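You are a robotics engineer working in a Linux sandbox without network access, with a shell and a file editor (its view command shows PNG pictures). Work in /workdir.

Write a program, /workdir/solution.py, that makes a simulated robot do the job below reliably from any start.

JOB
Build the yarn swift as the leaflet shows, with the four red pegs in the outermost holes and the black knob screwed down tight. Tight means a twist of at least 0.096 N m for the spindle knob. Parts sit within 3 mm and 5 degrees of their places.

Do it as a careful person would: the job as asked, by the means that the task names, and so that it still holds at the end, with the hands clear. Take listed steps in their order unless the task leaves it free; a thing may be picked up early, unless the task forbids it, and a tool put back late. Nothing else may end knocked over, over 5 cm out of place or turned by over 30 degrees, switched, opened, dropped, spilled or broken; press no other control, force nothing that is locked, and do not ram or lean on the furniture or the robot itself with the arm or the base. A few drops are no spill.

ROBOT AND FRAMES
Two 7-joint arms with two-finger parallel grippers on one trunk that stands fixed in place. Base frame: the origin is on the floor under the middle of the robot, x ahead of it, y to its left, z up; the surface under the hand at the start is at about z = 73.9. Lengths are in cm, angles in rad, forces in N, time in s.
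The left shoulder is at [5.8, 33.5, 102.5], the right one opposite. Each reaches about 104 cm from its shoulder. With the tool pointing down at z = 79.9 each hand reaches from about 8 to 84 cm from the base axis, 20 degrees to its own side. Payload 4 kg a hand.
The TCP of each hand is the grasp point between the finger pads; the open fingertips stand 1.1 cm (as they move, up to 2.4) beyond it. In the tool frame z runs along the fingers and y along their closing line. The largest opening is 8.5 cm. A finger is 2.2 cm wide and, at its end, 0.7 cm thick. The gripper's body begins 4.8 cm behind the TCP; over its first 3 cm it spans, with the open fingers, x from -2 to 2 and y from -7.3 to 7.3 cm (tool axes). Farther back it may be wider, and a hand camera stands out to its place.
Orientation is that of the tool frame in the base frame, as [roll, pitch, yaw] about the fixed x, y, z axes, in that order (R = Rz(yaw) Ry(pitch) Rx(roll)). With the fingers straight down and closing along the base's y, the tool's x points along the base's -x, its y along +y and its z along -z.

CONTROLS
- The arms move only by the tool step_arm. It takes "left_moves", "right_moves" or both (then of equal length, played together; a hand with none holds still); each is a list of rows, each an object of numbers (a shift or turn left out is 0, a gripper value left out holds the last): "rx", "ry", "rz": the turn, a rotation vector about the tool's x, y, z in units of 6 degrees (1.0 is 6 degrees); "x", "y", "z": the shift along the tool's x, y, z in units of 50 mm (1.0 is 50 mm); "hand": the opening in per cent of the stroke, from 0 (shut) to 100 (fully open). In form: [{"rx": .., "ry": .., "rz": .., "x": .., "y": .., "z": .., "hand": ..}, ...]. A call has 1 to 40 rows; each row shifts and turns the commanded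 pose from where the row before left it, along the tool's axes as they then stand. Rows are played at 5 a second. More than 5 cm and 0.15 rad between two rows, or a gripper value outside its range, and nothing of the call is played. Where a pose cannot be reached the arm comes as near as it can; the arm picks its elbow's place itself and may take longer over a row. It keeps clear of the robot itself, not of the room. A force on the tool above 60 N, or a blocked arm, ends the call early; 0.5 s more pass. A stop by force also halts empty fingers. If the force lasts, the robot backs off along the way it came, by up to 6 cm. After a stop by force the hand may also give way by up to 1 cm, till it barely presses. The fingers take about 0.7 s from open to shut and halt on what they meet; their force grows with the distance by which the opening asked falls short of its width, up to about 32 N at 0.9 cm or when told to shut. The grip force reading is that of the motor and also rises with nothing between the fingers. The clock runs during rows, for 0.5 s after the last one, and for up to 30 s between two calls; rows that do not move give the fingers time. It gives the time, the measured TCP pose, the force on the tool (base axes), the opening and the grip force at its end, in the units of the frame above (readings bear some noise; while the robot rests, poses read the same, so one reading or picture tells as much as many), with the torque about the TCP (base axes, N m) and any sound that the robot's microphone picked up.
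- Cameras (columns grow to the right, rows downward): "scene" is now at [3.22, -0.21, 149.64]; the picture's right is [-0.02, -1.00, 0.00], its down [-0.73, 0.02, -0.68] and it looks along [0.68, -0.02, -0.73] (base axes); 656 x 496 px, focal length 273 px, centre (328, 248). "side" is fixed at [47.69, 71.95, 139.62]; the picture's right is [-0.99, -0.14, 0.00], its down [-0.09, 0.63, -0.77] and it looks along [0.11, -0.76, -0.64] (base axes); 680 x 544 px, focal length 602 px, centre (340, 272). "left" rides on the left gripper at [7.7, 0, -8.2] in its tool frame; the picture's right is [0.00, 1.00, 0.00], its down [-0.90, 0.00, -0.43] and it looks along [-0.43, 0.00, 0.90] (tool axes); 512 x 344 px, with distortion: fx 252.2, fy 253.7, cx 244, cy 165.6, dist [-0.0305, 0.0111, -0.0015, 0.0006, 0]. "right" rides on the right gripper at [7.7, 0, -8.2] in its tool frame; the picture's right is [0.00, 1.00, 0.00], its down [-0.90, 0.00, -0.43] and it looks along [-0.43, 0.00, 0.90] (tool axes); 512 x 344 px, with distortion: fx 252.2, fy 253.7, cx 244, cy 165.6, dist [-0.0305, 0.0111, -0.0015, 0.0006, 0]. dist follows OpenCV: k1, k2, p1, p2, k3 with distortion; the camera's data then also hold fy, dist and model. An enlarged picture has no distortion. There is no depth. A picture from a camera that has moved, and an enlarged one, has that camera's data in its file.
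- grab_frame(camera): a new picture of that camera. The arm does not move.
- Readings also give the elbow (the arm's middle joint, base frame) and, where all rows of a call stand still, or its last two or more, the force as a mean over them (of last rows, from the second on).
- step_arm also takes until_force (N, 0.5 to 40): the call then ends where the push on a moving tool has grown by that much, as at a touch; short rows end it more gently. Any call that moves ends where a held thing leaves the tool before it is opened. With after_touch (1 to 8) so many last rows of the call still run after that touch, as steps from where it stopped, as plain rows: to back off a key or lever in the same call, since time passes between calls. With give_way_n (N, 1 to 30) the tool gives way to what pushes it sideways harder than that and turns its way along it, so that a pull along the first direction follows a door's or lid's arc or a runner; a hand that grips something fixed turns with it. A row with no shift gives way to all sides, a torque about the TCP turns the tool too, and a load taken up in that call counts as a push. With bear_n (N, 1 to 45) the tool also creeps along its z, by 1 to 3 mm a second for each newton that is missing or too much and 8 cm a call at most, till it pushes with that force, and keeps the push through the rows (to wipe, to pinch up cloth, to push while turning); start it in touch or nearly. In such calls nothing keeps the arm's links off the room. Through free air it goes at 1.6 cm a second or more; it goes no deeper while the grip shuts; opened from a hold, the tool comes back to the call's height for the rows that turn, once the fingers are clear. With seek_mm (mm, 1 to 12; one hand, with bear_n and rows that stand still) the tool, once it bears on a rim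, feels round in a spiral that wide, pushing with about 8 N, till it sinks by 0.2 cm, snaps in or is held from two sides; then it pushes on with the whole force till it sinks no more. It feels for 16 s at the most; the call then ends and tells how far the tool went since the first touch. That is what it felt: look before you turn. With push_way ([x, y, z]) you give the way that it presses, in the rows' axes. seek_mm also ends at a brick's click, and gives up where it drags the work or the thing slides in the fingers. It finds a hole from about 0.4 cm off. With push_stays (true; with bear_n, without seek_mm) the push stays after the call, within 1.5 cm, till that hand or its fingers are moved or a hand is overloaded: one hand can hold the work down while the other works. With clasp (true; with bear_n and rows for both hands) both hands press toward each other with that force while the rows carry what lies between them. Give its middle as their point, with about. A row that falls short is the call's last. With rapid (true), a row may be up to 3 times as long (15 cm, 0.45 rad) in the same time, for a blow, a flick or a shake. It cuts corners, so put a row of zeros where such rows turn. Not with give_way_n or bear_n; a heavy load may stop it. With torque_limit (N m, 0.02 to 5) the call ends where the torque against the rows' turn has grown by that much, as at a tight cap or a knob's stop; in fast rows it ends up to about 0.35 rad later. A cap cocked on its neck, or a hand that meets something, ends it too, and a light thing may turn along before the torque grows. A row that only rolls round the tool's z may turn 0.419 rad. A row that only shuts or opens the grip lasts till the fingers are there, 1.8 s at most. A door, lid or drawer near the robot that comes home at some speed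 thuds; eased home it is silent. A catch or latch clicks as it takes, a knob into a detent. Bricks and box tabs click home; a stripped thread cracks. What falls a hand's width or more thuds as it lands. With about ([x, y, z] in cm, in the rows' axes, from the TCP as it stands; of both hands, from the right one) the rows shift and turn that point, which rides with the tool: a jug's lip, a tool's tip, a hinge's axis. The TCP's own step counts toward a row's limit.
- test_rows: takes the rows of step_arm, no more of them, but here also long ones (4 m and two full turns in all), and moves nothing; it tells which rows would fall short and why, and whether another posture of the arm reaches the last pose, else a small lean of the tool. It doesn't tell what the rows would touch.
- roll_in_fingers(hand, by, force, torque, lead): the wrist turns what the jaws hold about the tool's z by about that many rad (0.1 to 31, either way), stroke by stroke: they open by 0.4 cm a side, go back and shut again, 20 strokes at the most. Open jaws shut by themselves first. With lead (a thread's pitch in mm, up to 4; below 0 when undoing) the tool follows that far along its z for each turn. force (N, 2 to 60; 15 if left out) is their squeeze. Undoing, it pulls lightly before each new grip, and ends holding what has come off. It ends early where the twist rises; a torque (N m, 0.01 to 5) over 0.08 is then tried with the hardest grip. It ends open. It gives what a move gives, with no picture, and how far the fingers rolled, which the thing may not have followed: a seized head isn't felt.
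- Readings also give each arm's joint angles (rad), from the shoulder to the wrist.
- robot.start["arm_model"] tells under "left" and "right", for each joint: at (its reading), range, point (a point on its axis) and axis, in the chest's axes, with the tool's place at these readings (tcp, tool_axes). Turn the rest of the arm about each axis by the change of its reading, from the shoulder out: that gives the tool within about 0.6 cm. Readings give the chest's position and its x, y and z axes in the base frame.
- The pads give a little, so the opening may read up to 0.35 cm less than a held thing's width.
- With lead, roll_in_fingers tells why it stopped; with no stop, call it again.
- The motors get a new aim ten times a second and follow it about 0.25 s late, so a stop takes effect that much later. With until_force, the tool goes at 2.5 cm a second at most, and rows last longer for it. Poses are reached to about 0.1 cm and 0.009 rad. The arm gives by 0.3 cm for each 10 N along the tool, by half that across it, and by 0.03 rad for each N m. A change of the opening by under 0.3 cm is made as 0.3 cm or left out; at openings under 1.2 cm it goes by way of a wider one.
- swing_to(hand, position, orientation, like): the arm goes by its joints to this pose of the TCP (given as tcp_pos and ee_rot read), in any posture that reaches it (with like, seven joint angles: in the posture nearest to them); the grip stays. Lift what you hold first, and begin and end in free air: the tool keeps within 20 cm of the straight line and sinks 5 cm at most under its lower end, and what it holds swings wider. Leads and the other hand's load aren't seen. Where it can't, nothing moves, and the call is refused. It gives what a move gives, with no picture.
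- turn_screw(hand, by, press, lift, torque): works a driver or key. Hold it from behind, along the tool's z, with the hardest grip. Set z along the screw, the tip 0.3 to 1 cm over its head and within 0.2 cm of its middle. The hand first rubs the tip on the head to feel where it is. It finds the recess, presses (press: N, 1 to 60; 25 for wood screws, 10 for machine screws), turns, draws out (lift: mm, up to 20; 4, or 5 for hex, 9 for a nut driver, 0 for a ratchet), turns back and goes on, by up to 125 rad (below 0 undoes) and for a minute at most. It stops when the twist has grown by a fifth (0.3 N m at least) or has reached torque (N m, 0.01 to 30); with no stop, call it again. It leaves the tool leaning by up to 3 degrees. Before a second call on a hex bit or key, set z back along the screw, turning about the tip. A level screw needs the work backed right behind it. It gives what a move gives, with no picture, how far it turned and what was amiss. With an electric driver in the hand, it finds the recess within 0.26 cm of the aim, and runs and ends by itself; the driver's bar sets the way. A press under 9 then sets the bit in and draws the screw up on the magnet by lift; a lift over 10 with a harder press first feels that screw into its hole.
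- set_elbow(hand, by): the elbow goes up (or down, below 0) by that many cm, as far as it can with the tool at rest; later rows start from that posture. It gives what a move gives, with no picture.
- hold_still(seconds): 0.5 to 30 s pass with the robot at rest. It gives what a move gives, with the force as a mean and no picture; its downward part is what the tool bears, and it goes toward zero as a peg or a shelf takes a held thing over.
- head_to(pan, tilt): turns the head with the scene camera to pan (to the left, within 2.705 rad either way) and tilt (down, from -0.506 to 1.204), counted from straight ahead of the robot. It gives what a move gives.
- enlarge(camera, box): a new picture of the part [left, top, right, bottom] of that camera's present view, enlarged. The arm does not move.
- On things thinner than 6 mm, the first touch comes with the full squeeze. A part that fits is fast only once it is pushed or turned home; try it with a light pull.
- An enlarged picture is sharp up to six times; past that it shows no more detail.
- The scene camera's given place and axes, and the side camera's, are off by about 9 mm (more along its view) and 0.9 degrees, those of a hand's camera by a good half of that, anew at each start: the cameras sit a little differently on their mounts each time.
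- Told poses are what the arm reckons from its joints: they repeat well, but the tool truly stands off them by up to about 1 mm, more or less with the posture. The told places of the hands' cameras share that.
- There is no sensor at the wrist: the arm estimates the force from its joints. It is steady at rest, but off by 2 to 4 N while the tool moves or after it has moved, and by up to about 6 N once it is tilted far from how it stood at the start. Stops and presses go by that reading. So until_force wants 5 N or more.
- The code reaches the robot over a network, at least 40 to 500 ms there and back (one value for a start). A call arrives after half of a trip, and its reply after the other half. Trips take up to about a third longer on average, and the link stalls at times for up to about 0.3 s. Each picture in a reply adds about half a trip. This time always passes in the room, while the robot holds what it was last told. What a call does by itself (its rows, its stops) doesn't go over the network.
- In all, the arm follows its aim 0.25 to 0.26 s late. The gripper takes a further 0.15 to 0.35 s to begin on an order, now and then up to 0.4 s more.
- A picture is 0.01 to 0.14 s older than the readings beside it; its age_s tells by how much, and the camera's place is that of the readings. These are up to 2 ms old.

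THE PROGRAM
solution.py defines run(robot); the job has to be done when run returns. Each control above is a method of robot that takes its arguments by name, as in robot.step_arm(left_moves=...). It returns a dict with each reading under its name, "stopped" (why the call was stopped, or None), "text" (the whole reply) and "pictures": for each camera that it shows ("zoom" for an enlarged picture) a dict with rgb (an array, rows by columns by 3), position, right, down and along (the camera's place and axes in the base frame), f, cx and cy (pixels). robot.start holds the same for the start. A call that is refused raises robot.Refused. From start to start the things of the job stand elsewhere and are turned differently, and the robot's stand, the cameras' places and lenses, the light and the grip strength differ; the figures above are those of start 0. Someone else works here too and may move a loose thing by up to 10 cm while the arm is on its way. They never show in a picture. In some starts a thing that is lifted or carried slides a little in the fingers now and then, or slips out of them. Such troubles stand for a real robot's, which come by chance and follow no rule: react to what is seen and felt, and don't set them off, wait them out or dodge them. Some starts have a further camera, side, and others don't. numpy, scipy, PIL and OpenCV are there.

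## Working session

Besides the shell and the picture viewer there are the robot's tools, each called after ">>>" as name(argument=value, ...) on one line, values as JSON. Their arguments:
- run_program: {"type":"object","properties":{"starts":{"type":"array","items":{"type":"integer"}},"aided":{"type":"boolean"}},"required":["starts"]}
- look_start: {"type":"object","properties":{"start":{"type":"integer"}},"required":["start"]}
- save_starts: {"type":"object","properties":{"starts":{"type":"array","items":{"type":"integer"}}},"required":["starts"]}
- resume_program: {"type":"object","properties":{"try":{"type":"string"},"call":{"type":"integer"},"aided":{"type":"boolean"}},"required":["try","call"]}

Start 0 reads:
time_s: 0.0
left_tcp_pos: [49.97, 21.37, 105.82]
left_ee_rot: [-3.141, 0.0, 3.141]
left_wrist_force: [0.0, 0.1, 0.0]
left_wrist_torque: [-0.01, -0.02, -0.01]
left_width: 8.53
left_finger_force: 0.1
left_joint angles: [-0.295, 0.494, -0.911, 1.365, 0.386, 1.468, 2.546]
left_elbow: [24.38, 39.38, 139.81]
right_tcp_pos: [43.57, -14.81, 106.16]
right_ee_rot: [-3.141, 0.002, -3.141]
right_wrist_force: [-0.1, 0.0, 0.0]
right_wrist_torque: [-0.02, -0.02, -0.02]
right_width: 8.53
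right_finger_force: 0.1
right_joint angles: [-0.019, 0.326, -0.653, 1.485, 0.199, 1.395, 2.499]
right_elbow: [19.09, -33.9, 142.49]
chest position: [0.01, -0.01, 102.49]
chest axes: [[1.0, 0.0, 0.0], [0.0, 1.0, 0.0], [0.0, 0.0, 1.0]]
head pan, tilt: [-0.024, 0.824]
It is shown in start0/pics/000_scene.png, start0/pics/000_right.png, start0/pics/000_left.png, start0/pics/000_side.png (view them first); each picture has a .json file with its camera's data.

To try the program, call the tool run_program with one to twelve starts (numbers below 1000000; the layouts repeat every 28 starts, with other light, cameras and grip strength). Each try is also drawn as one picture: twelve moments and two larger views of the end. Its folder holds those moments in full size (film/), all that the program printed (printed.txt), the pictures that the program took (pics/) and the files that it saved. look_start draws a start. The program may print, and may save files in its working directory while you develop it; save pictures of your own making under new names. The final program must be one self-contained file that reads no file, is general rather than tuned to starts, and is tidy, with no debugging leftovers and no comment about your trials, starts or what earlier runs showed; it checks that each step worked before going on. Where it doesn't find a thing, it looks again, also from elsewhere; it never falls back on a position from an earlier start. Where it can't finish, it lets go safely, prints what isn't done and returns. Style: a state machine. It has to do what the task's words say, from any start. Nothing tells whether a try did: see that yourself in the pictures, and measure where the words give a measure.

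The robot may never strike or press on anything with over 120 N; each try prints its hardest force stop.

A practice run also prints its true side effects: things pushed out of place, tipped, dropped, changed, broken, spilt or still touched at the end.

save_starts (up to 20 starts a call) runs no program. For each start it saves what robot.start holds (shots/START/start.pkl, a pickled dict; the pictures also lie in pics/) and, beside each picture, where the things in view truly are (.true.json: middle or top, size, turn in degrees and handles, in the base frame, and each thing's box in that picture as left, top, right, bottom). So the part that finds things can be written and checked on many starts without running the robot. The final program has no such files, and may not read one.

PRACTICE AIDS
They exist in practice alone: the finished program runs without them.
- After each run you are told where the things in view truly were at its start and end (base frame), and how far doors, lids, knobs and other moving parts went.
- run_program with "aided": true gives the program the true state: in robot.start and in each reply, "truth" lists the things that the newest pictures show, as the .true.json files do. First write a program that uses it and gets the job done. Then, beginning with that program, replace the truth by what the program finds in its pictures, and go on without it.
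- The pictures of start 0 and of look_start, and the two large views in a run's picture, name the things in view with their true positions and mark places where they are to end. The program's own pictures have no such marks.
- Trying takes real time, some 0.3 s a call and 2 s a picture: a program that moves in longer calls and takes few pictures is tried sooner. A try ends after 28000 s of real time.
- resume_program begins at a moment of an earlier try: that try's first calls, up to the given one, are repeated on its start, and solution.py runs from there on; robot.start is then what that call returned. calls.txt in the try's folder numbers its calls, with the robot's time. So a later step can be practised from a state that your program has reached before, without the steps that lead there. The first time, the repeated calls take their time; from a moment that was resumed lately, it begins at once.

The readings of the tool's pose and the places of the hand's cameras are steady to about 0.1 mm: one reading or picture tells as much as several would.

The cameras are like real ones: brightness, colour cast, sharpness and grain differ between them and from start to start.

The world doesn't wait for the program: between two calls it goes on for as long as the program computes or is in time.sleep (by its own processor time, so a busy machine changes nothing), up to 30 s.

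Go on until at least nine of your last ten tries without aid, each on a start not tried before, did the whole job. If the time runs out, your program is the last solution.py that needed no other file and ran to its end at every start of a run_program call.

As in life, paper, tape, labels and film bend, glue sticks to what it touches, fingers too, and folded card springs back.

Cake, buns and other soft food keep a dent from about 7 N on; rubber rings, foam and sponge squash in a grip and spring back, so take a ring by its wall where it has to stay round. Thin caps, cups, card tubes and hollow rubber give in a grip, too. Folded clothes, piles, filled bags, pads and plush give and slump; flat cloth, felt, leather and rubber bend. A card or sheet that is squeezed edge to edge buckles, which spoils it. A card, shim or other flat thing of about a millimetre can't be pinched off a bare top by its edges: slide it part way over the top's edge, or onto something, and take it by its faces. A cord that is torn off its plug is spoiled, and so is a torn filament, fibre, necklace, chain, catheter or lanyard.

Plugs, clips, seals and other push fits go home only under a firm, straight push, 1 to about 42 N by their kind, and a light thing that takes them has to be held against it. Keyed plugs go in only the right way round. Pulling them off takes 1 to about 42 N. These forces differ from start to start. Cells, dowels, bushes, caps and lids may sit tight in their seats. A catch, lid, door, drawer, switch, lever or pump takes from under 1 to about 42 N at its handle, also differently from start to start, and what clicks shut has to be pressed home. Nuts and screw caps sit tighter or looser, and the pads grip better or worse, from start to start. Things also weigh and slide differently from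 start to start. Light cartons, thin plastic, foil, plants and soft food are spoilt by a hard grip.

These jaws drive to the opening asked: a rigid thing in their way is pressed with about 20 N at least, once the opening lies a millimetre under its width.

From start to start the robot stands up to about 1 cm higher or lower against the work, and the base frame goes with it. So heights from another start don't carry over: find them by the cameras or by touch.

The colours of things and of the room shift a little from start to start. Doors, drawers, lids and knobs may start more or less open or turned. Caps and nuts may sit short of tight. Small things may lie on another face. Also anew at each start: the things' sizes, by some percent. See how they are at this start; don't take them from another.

```bash
cd /workdir; ls -laR . | head -50; cat start0/pics/*.json
```

```text
.:
total 16
drwxr-xr-x  4 agent agent 4096 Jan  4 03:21 .
drwxr-xr-x 22 root  root  4096 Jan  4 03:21 ..
drwxr-xr-x  2 agent agent 4096 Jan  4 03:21 pics
drwxr-xr-x  3 agent agent 4096 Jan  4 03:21 start0

./pics:
total 8
drwxr-xr-x 2 agent agent 4096 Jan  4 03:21 .
drwxr-xr-x 4 agent agent 4096 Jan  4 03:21 ..

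./start0:
total 12
drwxr-xr-x 3 agent agent 4096 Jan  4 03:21 .
drwxr-xr-x 4 agent agent 4096 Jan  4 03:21 ..
drwxr-xr-x 2 agent agent 4096 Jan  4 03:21 pics

./start0/pics:
total 1460
drwxr-xr-x 2 agent agent   4096 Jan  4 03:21 .
drwxr-xr-x 3 agent agent   4096 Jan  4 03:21 ..
-rw-r--r-- 1 agent agent    272 Jan  1  1970 000_left.json
-rw-r--r-- 1 agent agent 261781 Jan  1  1970 000_left.png
-rw-r--r-- 1 agent agent    273 Jan  1  1970 000_right.json
-rw-r--r-- 1 agent agent 245120 Jan  1  1970 000_right.png
-rw-r--r-- 1 agent agent    196 Jan  1  1970 000_scene.json
-rw-r--r-- 1 agent agent 467422 Jan  1  1970 000_scene.png
-rw-r--r-- 1 agent agent    196 Jan  1  1970 000_side.json
-rw-r--r-- 1 agent agent 490177 Jan  1  1970 000_side.png
{"position": [42.29, 21.31, 113.89], "right": [-0.0014, 1.0, 0.0009], "down": [0.9031, 0.0009, 0.4294], "along": [0.4294, 0.0015, -0.9031], "f": 252.2, "cx": 244.0, "cy": 165.6, "fy": 253.7, "dist": [-0.0305, 0.0111, -0.0015, 0.0006, 0], "model": "radial", "age_s": 0.033}{"position": [35.89, -14.95, 114.37], "right": [-0.0014, 1.0, 0.0013], "down": [0.9023, 0.0007, 0.4311], "along": [0.4311, 0.0018, -0.9023], "f": 252.2, "cx": 244.0, "cy": 165.6, "fy": 253.7, "dist": [-0.0305, 0.0111, -0.0015, 0.0006, 0], "model": "radial", "age_s": 0.029}{"position": [3.22, -0.21, 149.64], "right": [-0.0239, -0.9997, 0.0], "down": [-0.7334, 0.0175, -0.6796], "along": [0.6794, -0.0162, -0.7336], "f": 273.2, "cx": 328.0, "cy": 248.0, "age_s": 0.025}{"position": [47.69, 71.95, 139.62], "right": [-0.9894, -0.145, 0.0], "down": [-0.0922, 0.6295, -0.7715], "along": [0.1119, -0.7634, -0.6362], "f": 601.9, "cx": 340.0, "cy": 272.0, "age_s": 0.034}
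```

View /workdir/start0/pics/000_scene.png

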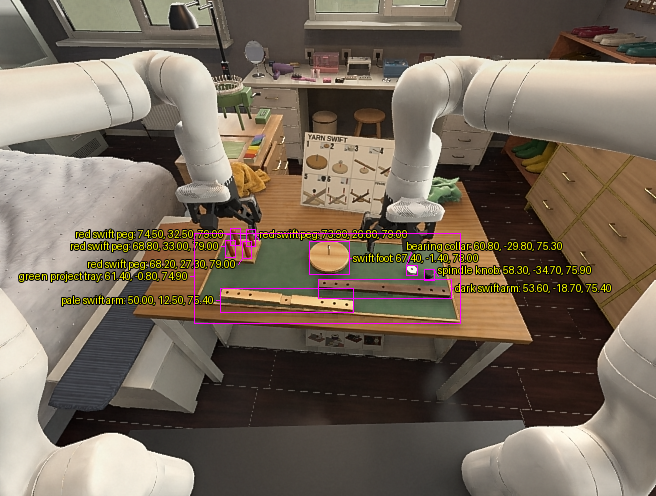

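View /workdir/start0/pics/000_right.png

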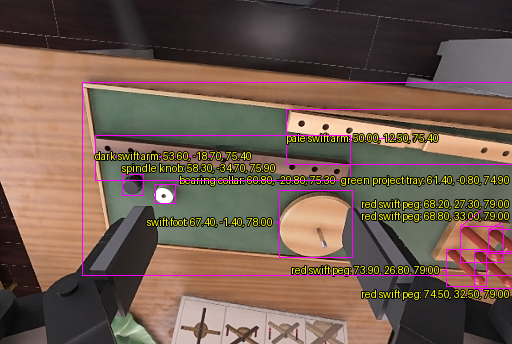

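View /workdir/start0/pics/000_left.png

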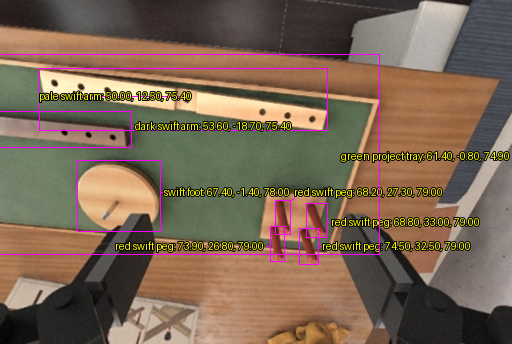

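View /workdir/start0/pics/000_side.png

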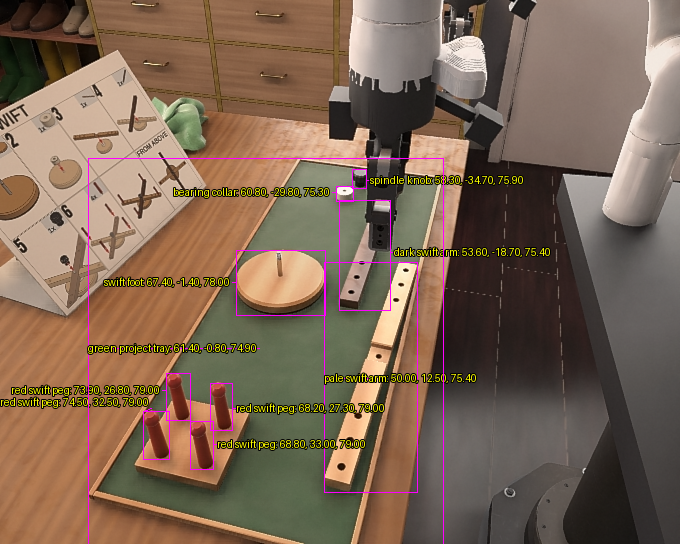

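>>> save_starts(starts=[0,1,2,3,4,5,6,7,8,9,10,11,12,13,14,15,16,17,18,19])

```text
shots/0: start.pkl, pics/000_scene.true.json, pics/000_right.true.json, pics/000_left.true.json, pics/000_side.true.json
shots/1: start.pkl, pics/000_scene.true.json, pics/000_right.true.json, pics/000_left.true.json, pics/000_side.true.json
shots/2: start.pkl, pics/000_scene.true.json, pics/000_right.true.json, pics/000_left.true.json, pics/000_side.true.json
shots/3: start.pkl, pics/000_scene.true.json, pics/000_right.true.json, pics/000_left.true.json, pics/000_side.true.json
shots/4: start.pkl, pics/000_scene.true.json, pics/000_right.true.json, pics/000_left.true.json, pics/000_side.true.json
shots/5: start.pkl, pics/000_scene.true.json, pics/000_right.true.json, pics/000_left.true.json, pics/000_side.true.json
shots/6: start.pkl, pics/000_scene.true.json, pics/000_right.true.json, pics/000_left.true.json, pics/000_side.true.json
shots/7: start.pkl, pics/000_scene.true.json, pics/000_right.true.json, pics/000_left.true.json, pics/000_side.true.json
shots/8: start.pkl, pics/000_scene.true.json, pics/000_right.true.json, pics/000_left.true.json, pics/000_side.true.json
shots/9: start.pkl, pics/000_scene.true.json, pics/000_right.true.json, pics/000_left.true.json, pics/000_side.true.json
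shots/10: start.pkl, pics/000_scene.true.json, pics/000_right.true.json, pics/000_left.true.json, pics/000_side.true.json
shots/11: start.pkl, pics/000_scene.true.json, pics/000_right.true.json, pics/000_left.true.json, pics/000_side.true.json
shots/12: start.pkl, pics/000_scene.true.json, pics/000_right.true.json, pics/000_left.true.json, pics/000_side.true.json
shots/13: start.pkl, pics/000_scene.true.json, pics/000_right.true.json, pics/000_left.true.json, pics/000_side.true.json
shots/14: start.pkl, pics/000_scene.true.json, pics/000_right.true.json, pics/000_left.true.json, pics/000_side.true.json
shots/15: start.pkl, pics/000_scene.true.json, pics/000_right.true.json, pics/000_left.true.json, pics/000_side.true.json
shots/16: start.pkl, pics/000_scene.true.json, pics/000_right.true.json, pics/000_left.true.json, pics/000_side.true.json
shots/17: start.pkl, pics/000_scene.true.json, pics/000_right.true.json, pics/000_left.true.json, pics/000_side.true.json
shots/18: start.pkl, pics/000_scene.true.json, pics/000_right.true.json, pics/000_left.true.json, pics/000_side.true.json
shots/19: start.pkl, pics/000_scene.true.json, pics/000_right.true.json, pics/000_left.true.json, pics/000_side.true.json
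```

```bash
cd /workdir; cat > solution.py <<'EOF'
import numpy as np
from PIL import Image
def run(robot):
    s = robot.start
    print({k: v for k, v in s.items() if k not in ('pictures',)})
    r = robot.enlarge(camera='scene', box=[295,125,405,215])
    print(r['text'])
    print({k:(v if k!='rgb' else v.shape) for k,v in r['pictures']['zoom'].items()})
    r = robot.enlarge(camera='scene', box=[290,230,400,310])
    r = robot.enlarge(camera='scene', box=[370,240,480,320])
    r = robot.enlarge(camera='scene', box=[200,220,310,320])
    try:
        r = robot.enlarge(camera='side', box=[0,50,200,320])
    except Exception as e: print(e)
EOF
nproc; free -g; python3 -c "import cv2,scipy,numpy,sys;print(cv2.__version__,scipy.__version__,numpy.__version__,sys.version)"; pip list 2>/dev/null | head -50
```

```text
2
               total        used        free      shared  buff/cache   available
Mem:               3           0           3           0           0           3
Swap:              0           0           0
4.12.0 1.16.1 2.3.5 3.13.15 (main, Aug  5 2026, 12:25:43) [GCC 15.3.0]
```

>>> run_program(starts=[0], aided=true)

```text
start 0: the program ran to its end; ended at 1 s after 5 calls; force stops 0; side effects: none; picture: runs/002_start0/film.png
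truly, at the start (base frame, cm): swift foot middle [67.4, -1.4, 78.0], turned -96.0 degrees; bearing collar middle [60.8, -29.8, 75.3], turned -61.0 degrees; pale swift arm middle [50.0, 12.5, 75.4], turned 82.0 degrees; dark swift arm middle [53.6, -18.7, 75.4], turned -96.0 degrees; red swift peg middle [68.8, 33.0, 79.0], turned -96.0 degrees; red swift peg middle [74.5, 32.5, 79.0], turned -96.0 degrees; red swift peg middle [68.2, 27.3, 79.0], turned -96.0 degrees; red swift peg middle [73.9, 26.8, 79.0], turned -96.0 degrees; spindle knob middle [58.3, -34.7, 75.9], turned -104.0 degrees; green project tray middle [61.4, -0.8, 74.9], turned -96.0 degrees
truly, at the end (base frame, cm): swift foot middle [67.4, -1.4, 78.0], turned -96.0 degrees; bearing collar middle [60.8, -29.8, 75.3], turned -61.0 degrees; pale swift arm middle [50.0, 12.5, 75.4], turned 82.0 degrees; dark swift arm middle [53.6, -18.7, 75.4], turned -96.0 degrees; red swift peg middle [68.8, 33.0, 79.0], turned -96.0 degrees; red swift peg middle [74.5, 32.5, 79.0], turned -96.0 degrees; red swift peg middle [68.2, 27.3, 79.0], turned -96.0 degrees; red swift peg middle [73.9, 26.8, 79.0], turned -96.0 degrees; spindle knob middle [58.3, -34.7, 75.9], turned -104.0 degrees; green project tray middle [61.4, -0.8, 74.9], turned -96.0 degrees
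79.0], 'size': [1.8, 1.8, 8.6], 'yaw': -96.0, 'tilt': 0, 'foot_top_z': [74.7, 83.3]}, {'name': 'red swift peg', 'centre': [68.2, 27.3, 79.0], 'size': [1.8, 1.8, 8.6], 'yaw': -96.0, 'tilt': 0, 'foot_top_z': [74.7, 83.3]}, {'name': 'red swift peg', 'centre': [73.9, 26.8, 79.0], 'size': [1.8, 1.8, 8.6], 'yaw': -96.0, 'tilt': 0, 'foot_top_z': [74.7, 83.3]}, {'name': 'spindle knob', 'centre': [58.3, -34.7, 75.9], 'size': [3.2, 3.2, 2.9], 'yaw': -104.0, 'tilt': 0, 'foot_top_z': [74.5, 77.4]}, {'name': 'green project tray', 'centre': [61.4, -0.8, 74.9], 'size': [82.2, 31.5, 2.0], 'yaw': -96.0, 'tilt': 0, 'foot_top_z': [73.9, 75.9]}], 'arm_model': {'left': {'at': [-0.29531, 0.49323, -0.91054, 1.36415, 0.38502, 1.46747, 2.54661], 'range': [[-3.05433, 3.05433], [-2.19911, 2.19911], [-3.05433, 3.05433], [0.03491, 2.53073], [-3.05433, 3.05433], [-2.04204, 2.04204], [-3.05433, 3.05433]], 'point': [[6.0, 33.0, -12.84], [5.84, 33.51, 0.0], [15.19, 37.02, 18.53], [24.41, 39.42, 37.3], [41.27, 27.3, 35.38], [49.98, 21.38, 34.28], [49.97, 21.36, 17.54]], 'axis': [[0.0, 0.0, -1.0], [-0.291, 0.9567, 0.0], [0.453, 0.1378, 0.8808], [0.4871, 0.7893, -0.374], [0.8238, -0.5574, -0.1035], [0.5604, 0.8282, -0.0004], [-0.0004, -0.0002, -1.0]], 'slides': [False, False, False, False, False, False, False], 'tcp': [49.96, 21.36, 3.33], 'tool_axes': [[-1.0, -0.0001, 0.0004], [-0.0001, 1.0, -0.0002], [-0.0004, -0.0002, -1.0]]}, 'right': {'at': [-0.01902, 0.32655, -0.65258, 1.48597, 0.19984, 1.39469, 2.49879], 'range': [[-3.05433, 3.05433], [-2.19911, 2.19911], [-3.05433, 3.05433], [0.03491, 2.53073], [-3.05433, 3.05433], [-2.04204, 2.04204], [-3.05433, 3.05433]], 'point': [[6.0, -33.0, -12.84], [5.99, -33.54, 0.0], [12.72, -34.3, 19.93], [19.11, -33.92, 39.98], [35.19, -21.11, 36.48], [43.53, -14.84, 34.64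], [43.55, -14.82, 17.89]], 'axis': [[0.0, 0.0, 1.0], [0.0191, 0.9998, 0.0], [-0.3207, 0.0061, -0.9472], [-0.5599, 0.8054, 0.1948], [-0.7884, -0.5901, 0.1737], [-0.5993, 0.8005, -0.0006], [-0.0016, -0.0004, 1.0]], 'slides': [False, False, False, False, False, False, False], 'tcp': [43.57, -14.82, 3.69], 'tool_axes': [[-1.0, 0.0001, -0.0016], [0.0001, 1.0, 0.0004], [0.0016, 0.0004, -1.0]]}}}
5.51 times; it has an f, cx and cy of its own
{'position': array([  3.22,  -0.21, 149.64]), 'right': array([-0.0239, -0.9997,  0.    ]), 'down': array([-0.7334,  0.0175, -0.6796]), 'along': array([ 0.6794, -0.0162, -0.7336]), 'f': 1505.8, 'cx': 206.8, 'cy': 677.9, 'age_s': 0.031, 'rgb': (496, 656, 3)}
```

```bash
cd /workdir; ls -R runs | head -40; cat runs/002_start0/printed.txt | head -c 5000; cat runs/002_start0/calls.txt
```

```text
runs:
002_start0

runs/002_start0:
calls.txt
film
film.png
pics
printed.txt
solution.py

runs/002_start0/film:
00_0s.png
01_0s.png
02_0s.png
03_0s.png
04_0s.png
05_0s.png
06_1s.png
07_1s.png
08_1s.png
09_1s.png
10_1s.png
11_1s.png

runs/002_start0/pics:
000_left.json
000_left.png
000_right.json
000_right.png
000_scene.json
000_scene.png
000_side.json
000_side.png
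001_zoom.json
001_zoom.png
002_zoom.json
002_zoom.png
003_zoom.json
003_zoom.png
{'stopped': None, 'text': 'time_s: 0.0\nleft_tcp_pos: [49.97, 21.37, 105.82]\nleft_ee_rot: [-3.141, 0.0, 3.141]\nleft_wrist_force: [0.0, 0.1, 0.0]\nleft_wrist_torque: [-0.01, -0.02, -0.01]\nleft_width: 8.53\nleft_finger_force: 0.1\nleft_joint angles: [-0.295, 0.494, -0.911, 1.365, 0.386, 1.468, 2.546]\nleft_elbow: [24.38, 39.38, 139.81]\nright_tcp_pos: [43.57, -14.81, 106.16]\nright_ee_rot: [-3.141, 0.002, -3.141]\nright_wrist_force: [-0.1, 0.0, 0.0]\nright_wrist_torque: [-0.02, -0.02, -0.02]\nright_width: 8.53\nright_finger_force: 0.1\nright_joint angles: [-0.019, 0.326, -0.653, 1.485, 0.199, 1.395, 2.499]\nright_elbow: [19.09, -33.9, 142.49]\nchest position: [0.01, -0.01, 102.49]\nchest axes: [[1.0, 0.0, 0.0], [0.0, 1.0, 0.0], [0.0, 0.0, 1.0]]\nhead pan, tilt: [-0.024, 0.824]', 'time_s': 0.0, 'left_tcp_pos': [49.97, 21.37, 105.82], 'left_ee_rot': [-3.141, 0.0, 3.141], 'left_wrist_force': [0.0, 0.1, 0.0], 'left_wrist_torque': [-0.01, -0.02, -0.01], 'left_width': 8.53, 'left_finger_force': 0.1, 'left_joint angles': [-0.295, 0.494, -0.911, 1.365, 0.386, 1.468, 2.546], 'left_elbow': [24.38, 39.38, 139.81], 'right_tcp_pos': [43.57, -14.81, 106.16], 'right_ee_rot': [-3.141, 0.002, -3.141], 'right_wrist_force': [-0.1, 0.0, 0.0], 'right_wrist_torque': [-0.02, -0.02, -0.02], 'right_width': 8.53, 'right_finger_force': 0.1, 'right_joint angles': [-0.019, 0.326, -0.653, 1.485, 0.199, 1.395, 2.499], 'right_elbow': [19.09, -33.9, 142.49], 'chest position': [0.01, -0.01, 102.49], 'chest axes': [[1.0, 0.0, 0.0], [0.0, 1.0, 0.0], [0.0, 0.0, 1.0]], 'head pan, tilt': [-0.024, 0.824], 'truth': [{'name': 'swift foot', 'centre': [67.4, -1.4, 78.0], 'size': [14.3, 14.3, 7.0], 'yaw': -96.0, 'tilt': 0, 'foot_top_z':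 [74.5, 81.5]}, {'name': 'bearing collar', 'centre': [60.8, -29.8, 75.3], 'size': [3.2, 3.1, 1.5], 'yaw': -61.0, 'tilt': 0, 'foot_top_z': [74.5, 76.0]}, {'name': 'pale swift arm', 'centre': [50.0, 12.5, 75.4], 'size': [42.1, 3.1, 1.7], 'yaw': 82.0, 'tilt': 0, 'foot_top_z': [74.5, 76.2]}, {'name': 'dark swift arm', 'centre': [53.6, -18.7, 75.4], 'size': [42.1, 3.1, 1.7], 'yaw': -96.0, 'tilt': 0, 'foot_top_z': [74.5, 76.2]}, {'name': 'red swift peg', 'centre': [68.8, 33.0, 79.0], 'size': [1.8, 1.8, 8.6], 'yaw': -96.0, 'tilt': 0, 'foot_top_z': [74.7, 83.3]}, {'name': 'red swift peg', 'centre': [74.5, 32.5, 79.0], 'size': [1.8, 1.8, 8.6], 'yaw': -96.0, 'tilt': 0, 'foot_top_z': [74.7, 83.3]}, {'name': 'red swift peg', 'centre': [68.2, 27.3, 79.0], 'size': [1.8, 1.8, 8.6], 'yaw': -96.0, 'tilt': 0, 'foot_top_z': [74.7, 83.3]}, {'name': 'red swift peg', 'centre': [73.9, 26.8, 79.0], 'size': [1.8, 1.8, 8.6], 'yaw': -96.0, 'tilt': 0, 'foot_top_z': [74.7, 83.3]}, {'name': 'spindle knob', 'centre': [58.3, -34.7, 75.9], 'size': [3.2, 3.2, 2.9], 'yaw': -104.0, 'tilt': 0, 'foot_top_z': [74.5, 77.4]}, {'name': 'green project tray', 'centre': [61.4, -0.8, 74.9], 'size': [82.2, 31.5, 2.0], 'yaw': -96.0, 'tilt': 0, 'foot_top_z': [73.9, 75.9]}], 'arm_model': {'left': {'at': [-0.29531, 0.49323, -0.91054, 1.36415, 0.38502, 1.46747, 2.54661], 'range': [[-3.05433, 3.05433], [-2.19911, 2.19911], [-3.05433, 3.05433], [0.03491, 2.53073], [-3.05433, 3.05433], [-2.04204, 2.04204], [-3.05433, 3.05433]], 'point': [[6.0, 33.0, -12.84], [5.84, 33.51, 0.0], [15.19, 37.02, 18.53], [24.41, 39.42, 37.3], [41.27, 27.3, 35.38], [49.98, 21.38, 34.28], [49.97, 21.36, 17.54]], 'axis': [[0.0, 0.0, -1.0], [-0.291, 0.9567, 0.0], [0.453, 0.1378, 0.8808], [0.4871, 0.7893, -0.374], [0.8238, -0.5574, -0.1035], [0.5604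, 0.8282, -0.0004], [-0.0004, -0.0002, -1.0]], 'slides': [False, False, False, False, False, False, False], 'tcp': [49.96, 21.36, 3.33], 'tool_axes': [[-1.0, -0.0001, 0.0004], [-0.0001, 1.0, -0.0002], [-0.0004, -0.0002, -1.0]]}, 'right': {'at': [-0.01902, 0.32655, -0.65258, 1.48597, 0.19984, 1.39469, 2.49879], 'range': [[-3.05433, 3.05433], [-2.19911, 2.19911], [-3.05433, 3.05433], [0.03491, 2.53073], [-3.05433, 3.05433], [-2.04204, 2.04204], [-3.05433, 3.05433]], 'point': [[6.0, -33.0, -12.84], [5.99, -33.54, 0.0], [12.72, -34.3, 19.93], [19.11, -33.92, 39.98], [35.19, -21.11, 36.48], [43.53, -14.84, 34.64], [43.55, -14.82, 17.89]], 'axis': [[0.0, 0.0, 1.0], [0.0191, 0.9998, 0.0], [-0.3207, 0.0061, -0.9472], [-0.5599, 0.8054, 0.1948], [-0.7884, -0.5901, 0.1737], [-0.5993, 0.8005, -0.0006], [-0.0016, -0.0004, 1.0]], 'slides': [False, False, False, False, False, False, False], 'tcp': [43.57, -14.82, 3.69], 'tool_axes': [[-1.0, 0.0001, -0.0016], [0.0001, 1.0, 0.0004], [0.0016, 0.0004, -1.0]]}}}
5.51 times; it has an f, cx and cy of its own
{'position': array([  3.22,  -0.21, 149.64]), 'right': array([-0.0239, -0.9997,  0.    ]), 'down': array([-0.7334,  0.0175, -0.6796]), 'along': array([ 0.6794, -0.0162, -0.7336]), 'f': 1505.8, 'cx': 206.8, 'cy': 677.9, 'age_s': 0.031, 'rgb': (496, 656, 3)}
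1 0.1 s enlarge
2 0.4 s enlarge
3 0.6 s enlarge
4 0.8 s enlarge
5 1.0 s enlarge
```

View /workdir/runs/002_start0/pics/001_zoom.png

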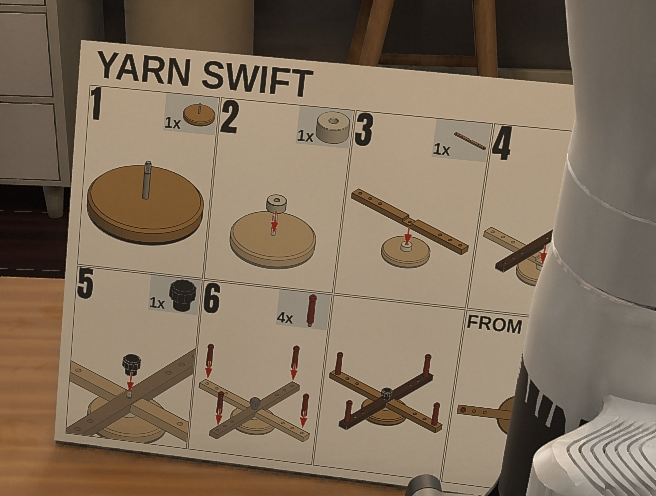

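View /workdir/runs/002_start0/pics/002_zoom.png

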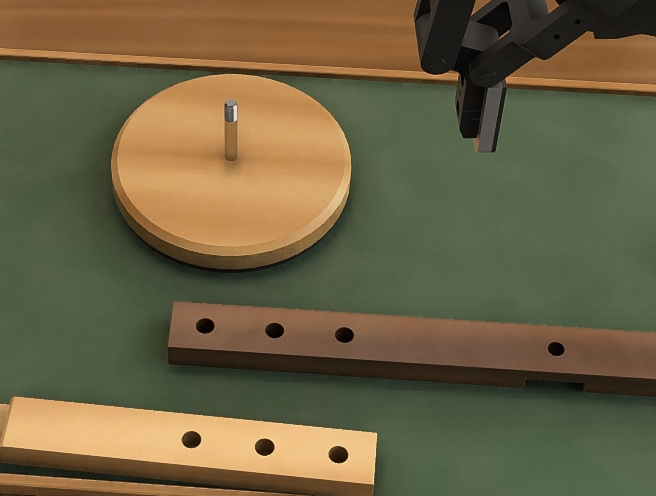

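View /workdir/runs/002_start0/film.png

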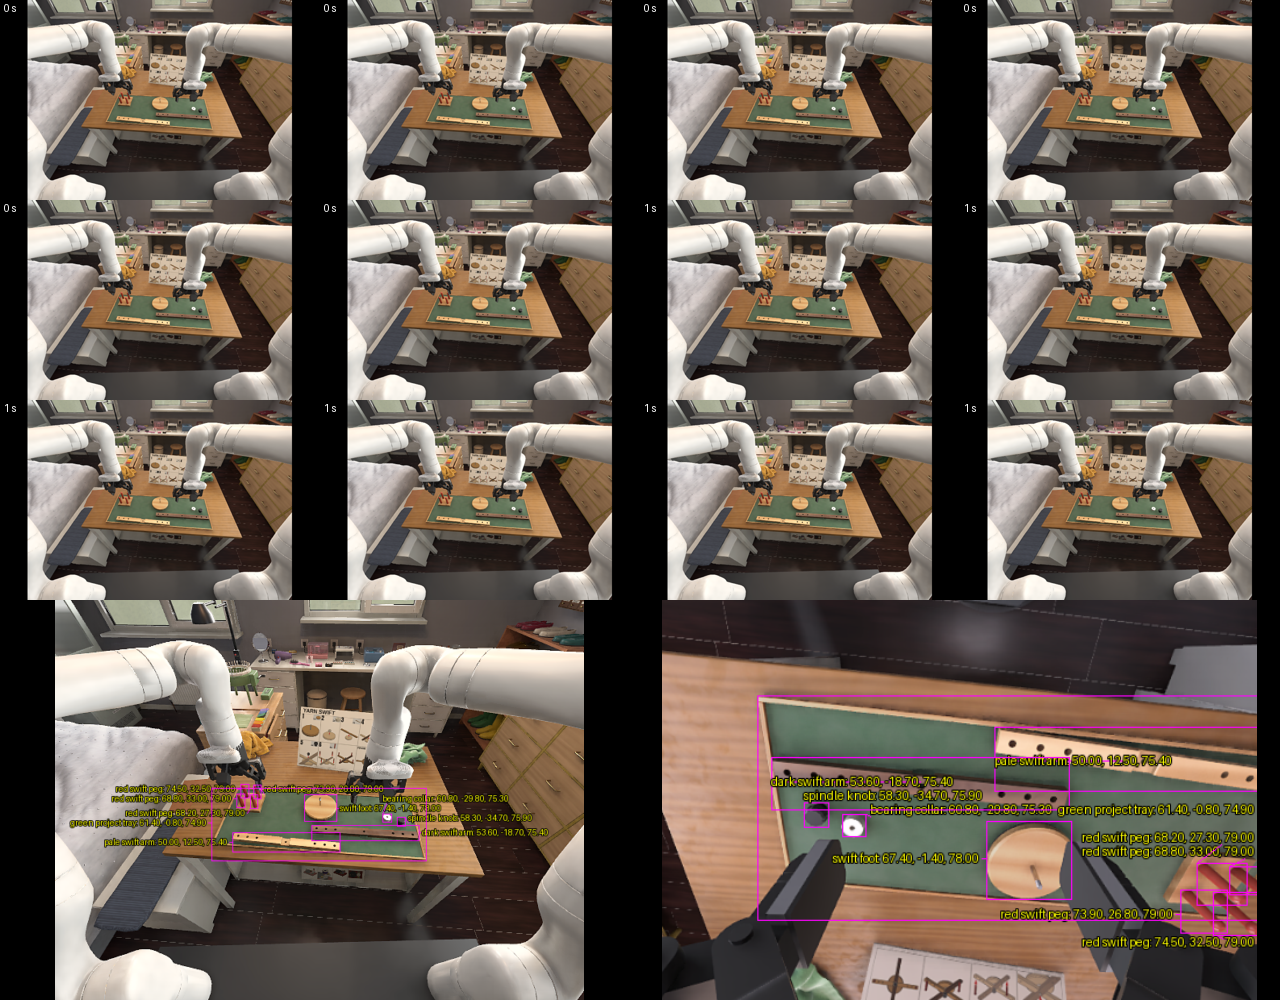

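```bash
cd /workdir; ls runs/002_start0/pics; cat runs/002_start0/pics/00[123]_zoom.json; echo; cat shots/0/pics/000_scene.true.json | head -c 1500; ls shots/0/pics
```

```text
000_left.json
000_left.png
000_right.json
000_right.png
000_scene.json
000_scene.png
000_side.json
000_side.png
001_zoom.json
001_zoom.png
002_zoom.json
002_zoom.png
003_zoom.json
003_zoom.png
004_zoom.json
004_zoom.png
005_zoom.json
005_zoom.png
{"position": [3.22, -0.21, 149.64], "right": [-0.0239, -0.9997, 0.0], "down": [-0.7334, 0.0175, -0.6796], "along": [0.6794, -0.0162, -0.7336], "f": 1505.8, "cx": 206.8, "cy": 677.9, "age_s": 0.031}{"position": [3.22, -0.21, 149.64], "right": [-0.0239, -0.9997, 0.0], "down": [-0.7334, 0.0175, -0.6796], "along": [0.6794, -0.0162, -0.7336], "f": 1629.5, "cx": 226.6, "cy": 116.8, "age_s": 0.05}{"position": [3.22, -0.21, 149.64], "right": [-0.0239, -0.9997, 0.0], "down": [-0.7334, 0.0175, -0.6796], "along": [0.6794, -0.0162, -0.7336], "f": 1629.5, "cx": -250.5, "cy": 57.2, "age_s": 0.049}
{"time_s": 0.0, "things": [{"name": "swift foot", "centre": [67.4, -1.4, 78.0], "size": [14.3, 14.3, 7.0], "yaw": -96.0, "tilt": 0, "foot_top_z": [74.5, 81.5], "box": [309, 241, 349, 274]}, {"name": "bearing collar", "centre": [60.8, -29.8, 75.3], "size": [3.2, 3.1, 1.5], "yaw": -61.0, "tilt": 0, "foot_top_z": [74.5, 76.0], "box": [406, 265, 417, 275]}, {"name": "pale swift arm", "centre": [50.0, 12.5, 75.4], "size": [42.1, 3.1, 1.7], "yaw": 82.0, "tilt": 0, "foot_top_z": [74.5, 76.2], "box": [220, 288, 353, 312]}, {"name": "dark swift arm", "centre": [53.6, -18.7, 75.4], "size": [42.1, 3.1, 1.7], "yaw": -96.0, "tilt": 0, "foot_top_z": [74.5, 76.2], "box": [318, 279, 451, 298]}, {"name": "red swift peg", "centre": [68.8, 33.0, 79.0], "size": [1.8, 1.8, 8.6], "yaw": -96.0, "tilt":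 0, "foot_top_z": [74.7, 83.3], "box": [225, 240, 235, 257]}, {"name": "red swift peg", "centre": [74.5, 32.5, 79.0], "size": [1.8, 1.8, 8.6], "yaw": -96.0, "tilt": 0, "foot_top_z": [74.7, 83.3], "box": [230, 228, 240, 245]}, {"name": "red swift peg", "centre": [68.2, 27.3, 79.0], "size": [1.8, 1.8, 8.6], "yaw": -96.0, "tilt": 0, "foot_top_z": [74.7, 83.3], "box": [242, 241, 251, 258]}, {"name": "red swift peg", "centre": [73.9, 26.8, 79.0], "size": [1.8, 1.8, 8.6], "yaw": -96.0, "tilt": 0, "foot_top_z": [74.7, 83.3], "box": [246, 229, 255, 246]}, {"name": "spindle knob", "centre": [58.3, -34.7, 75.9], "size": [3.2, 3.2, 2.9], "yaw": -104.0, "tilt": 0, "foot_top_z": [74.5, 77.4], "box": [424, 269, 434000_left.json
000_left.png
000_left.true.json
000_right.json
000_right.png
000_right.true.json
000_scene.json
000_scene.png
000_scene.true.json
000_side.json
000_side.png
000_side.true.json
```

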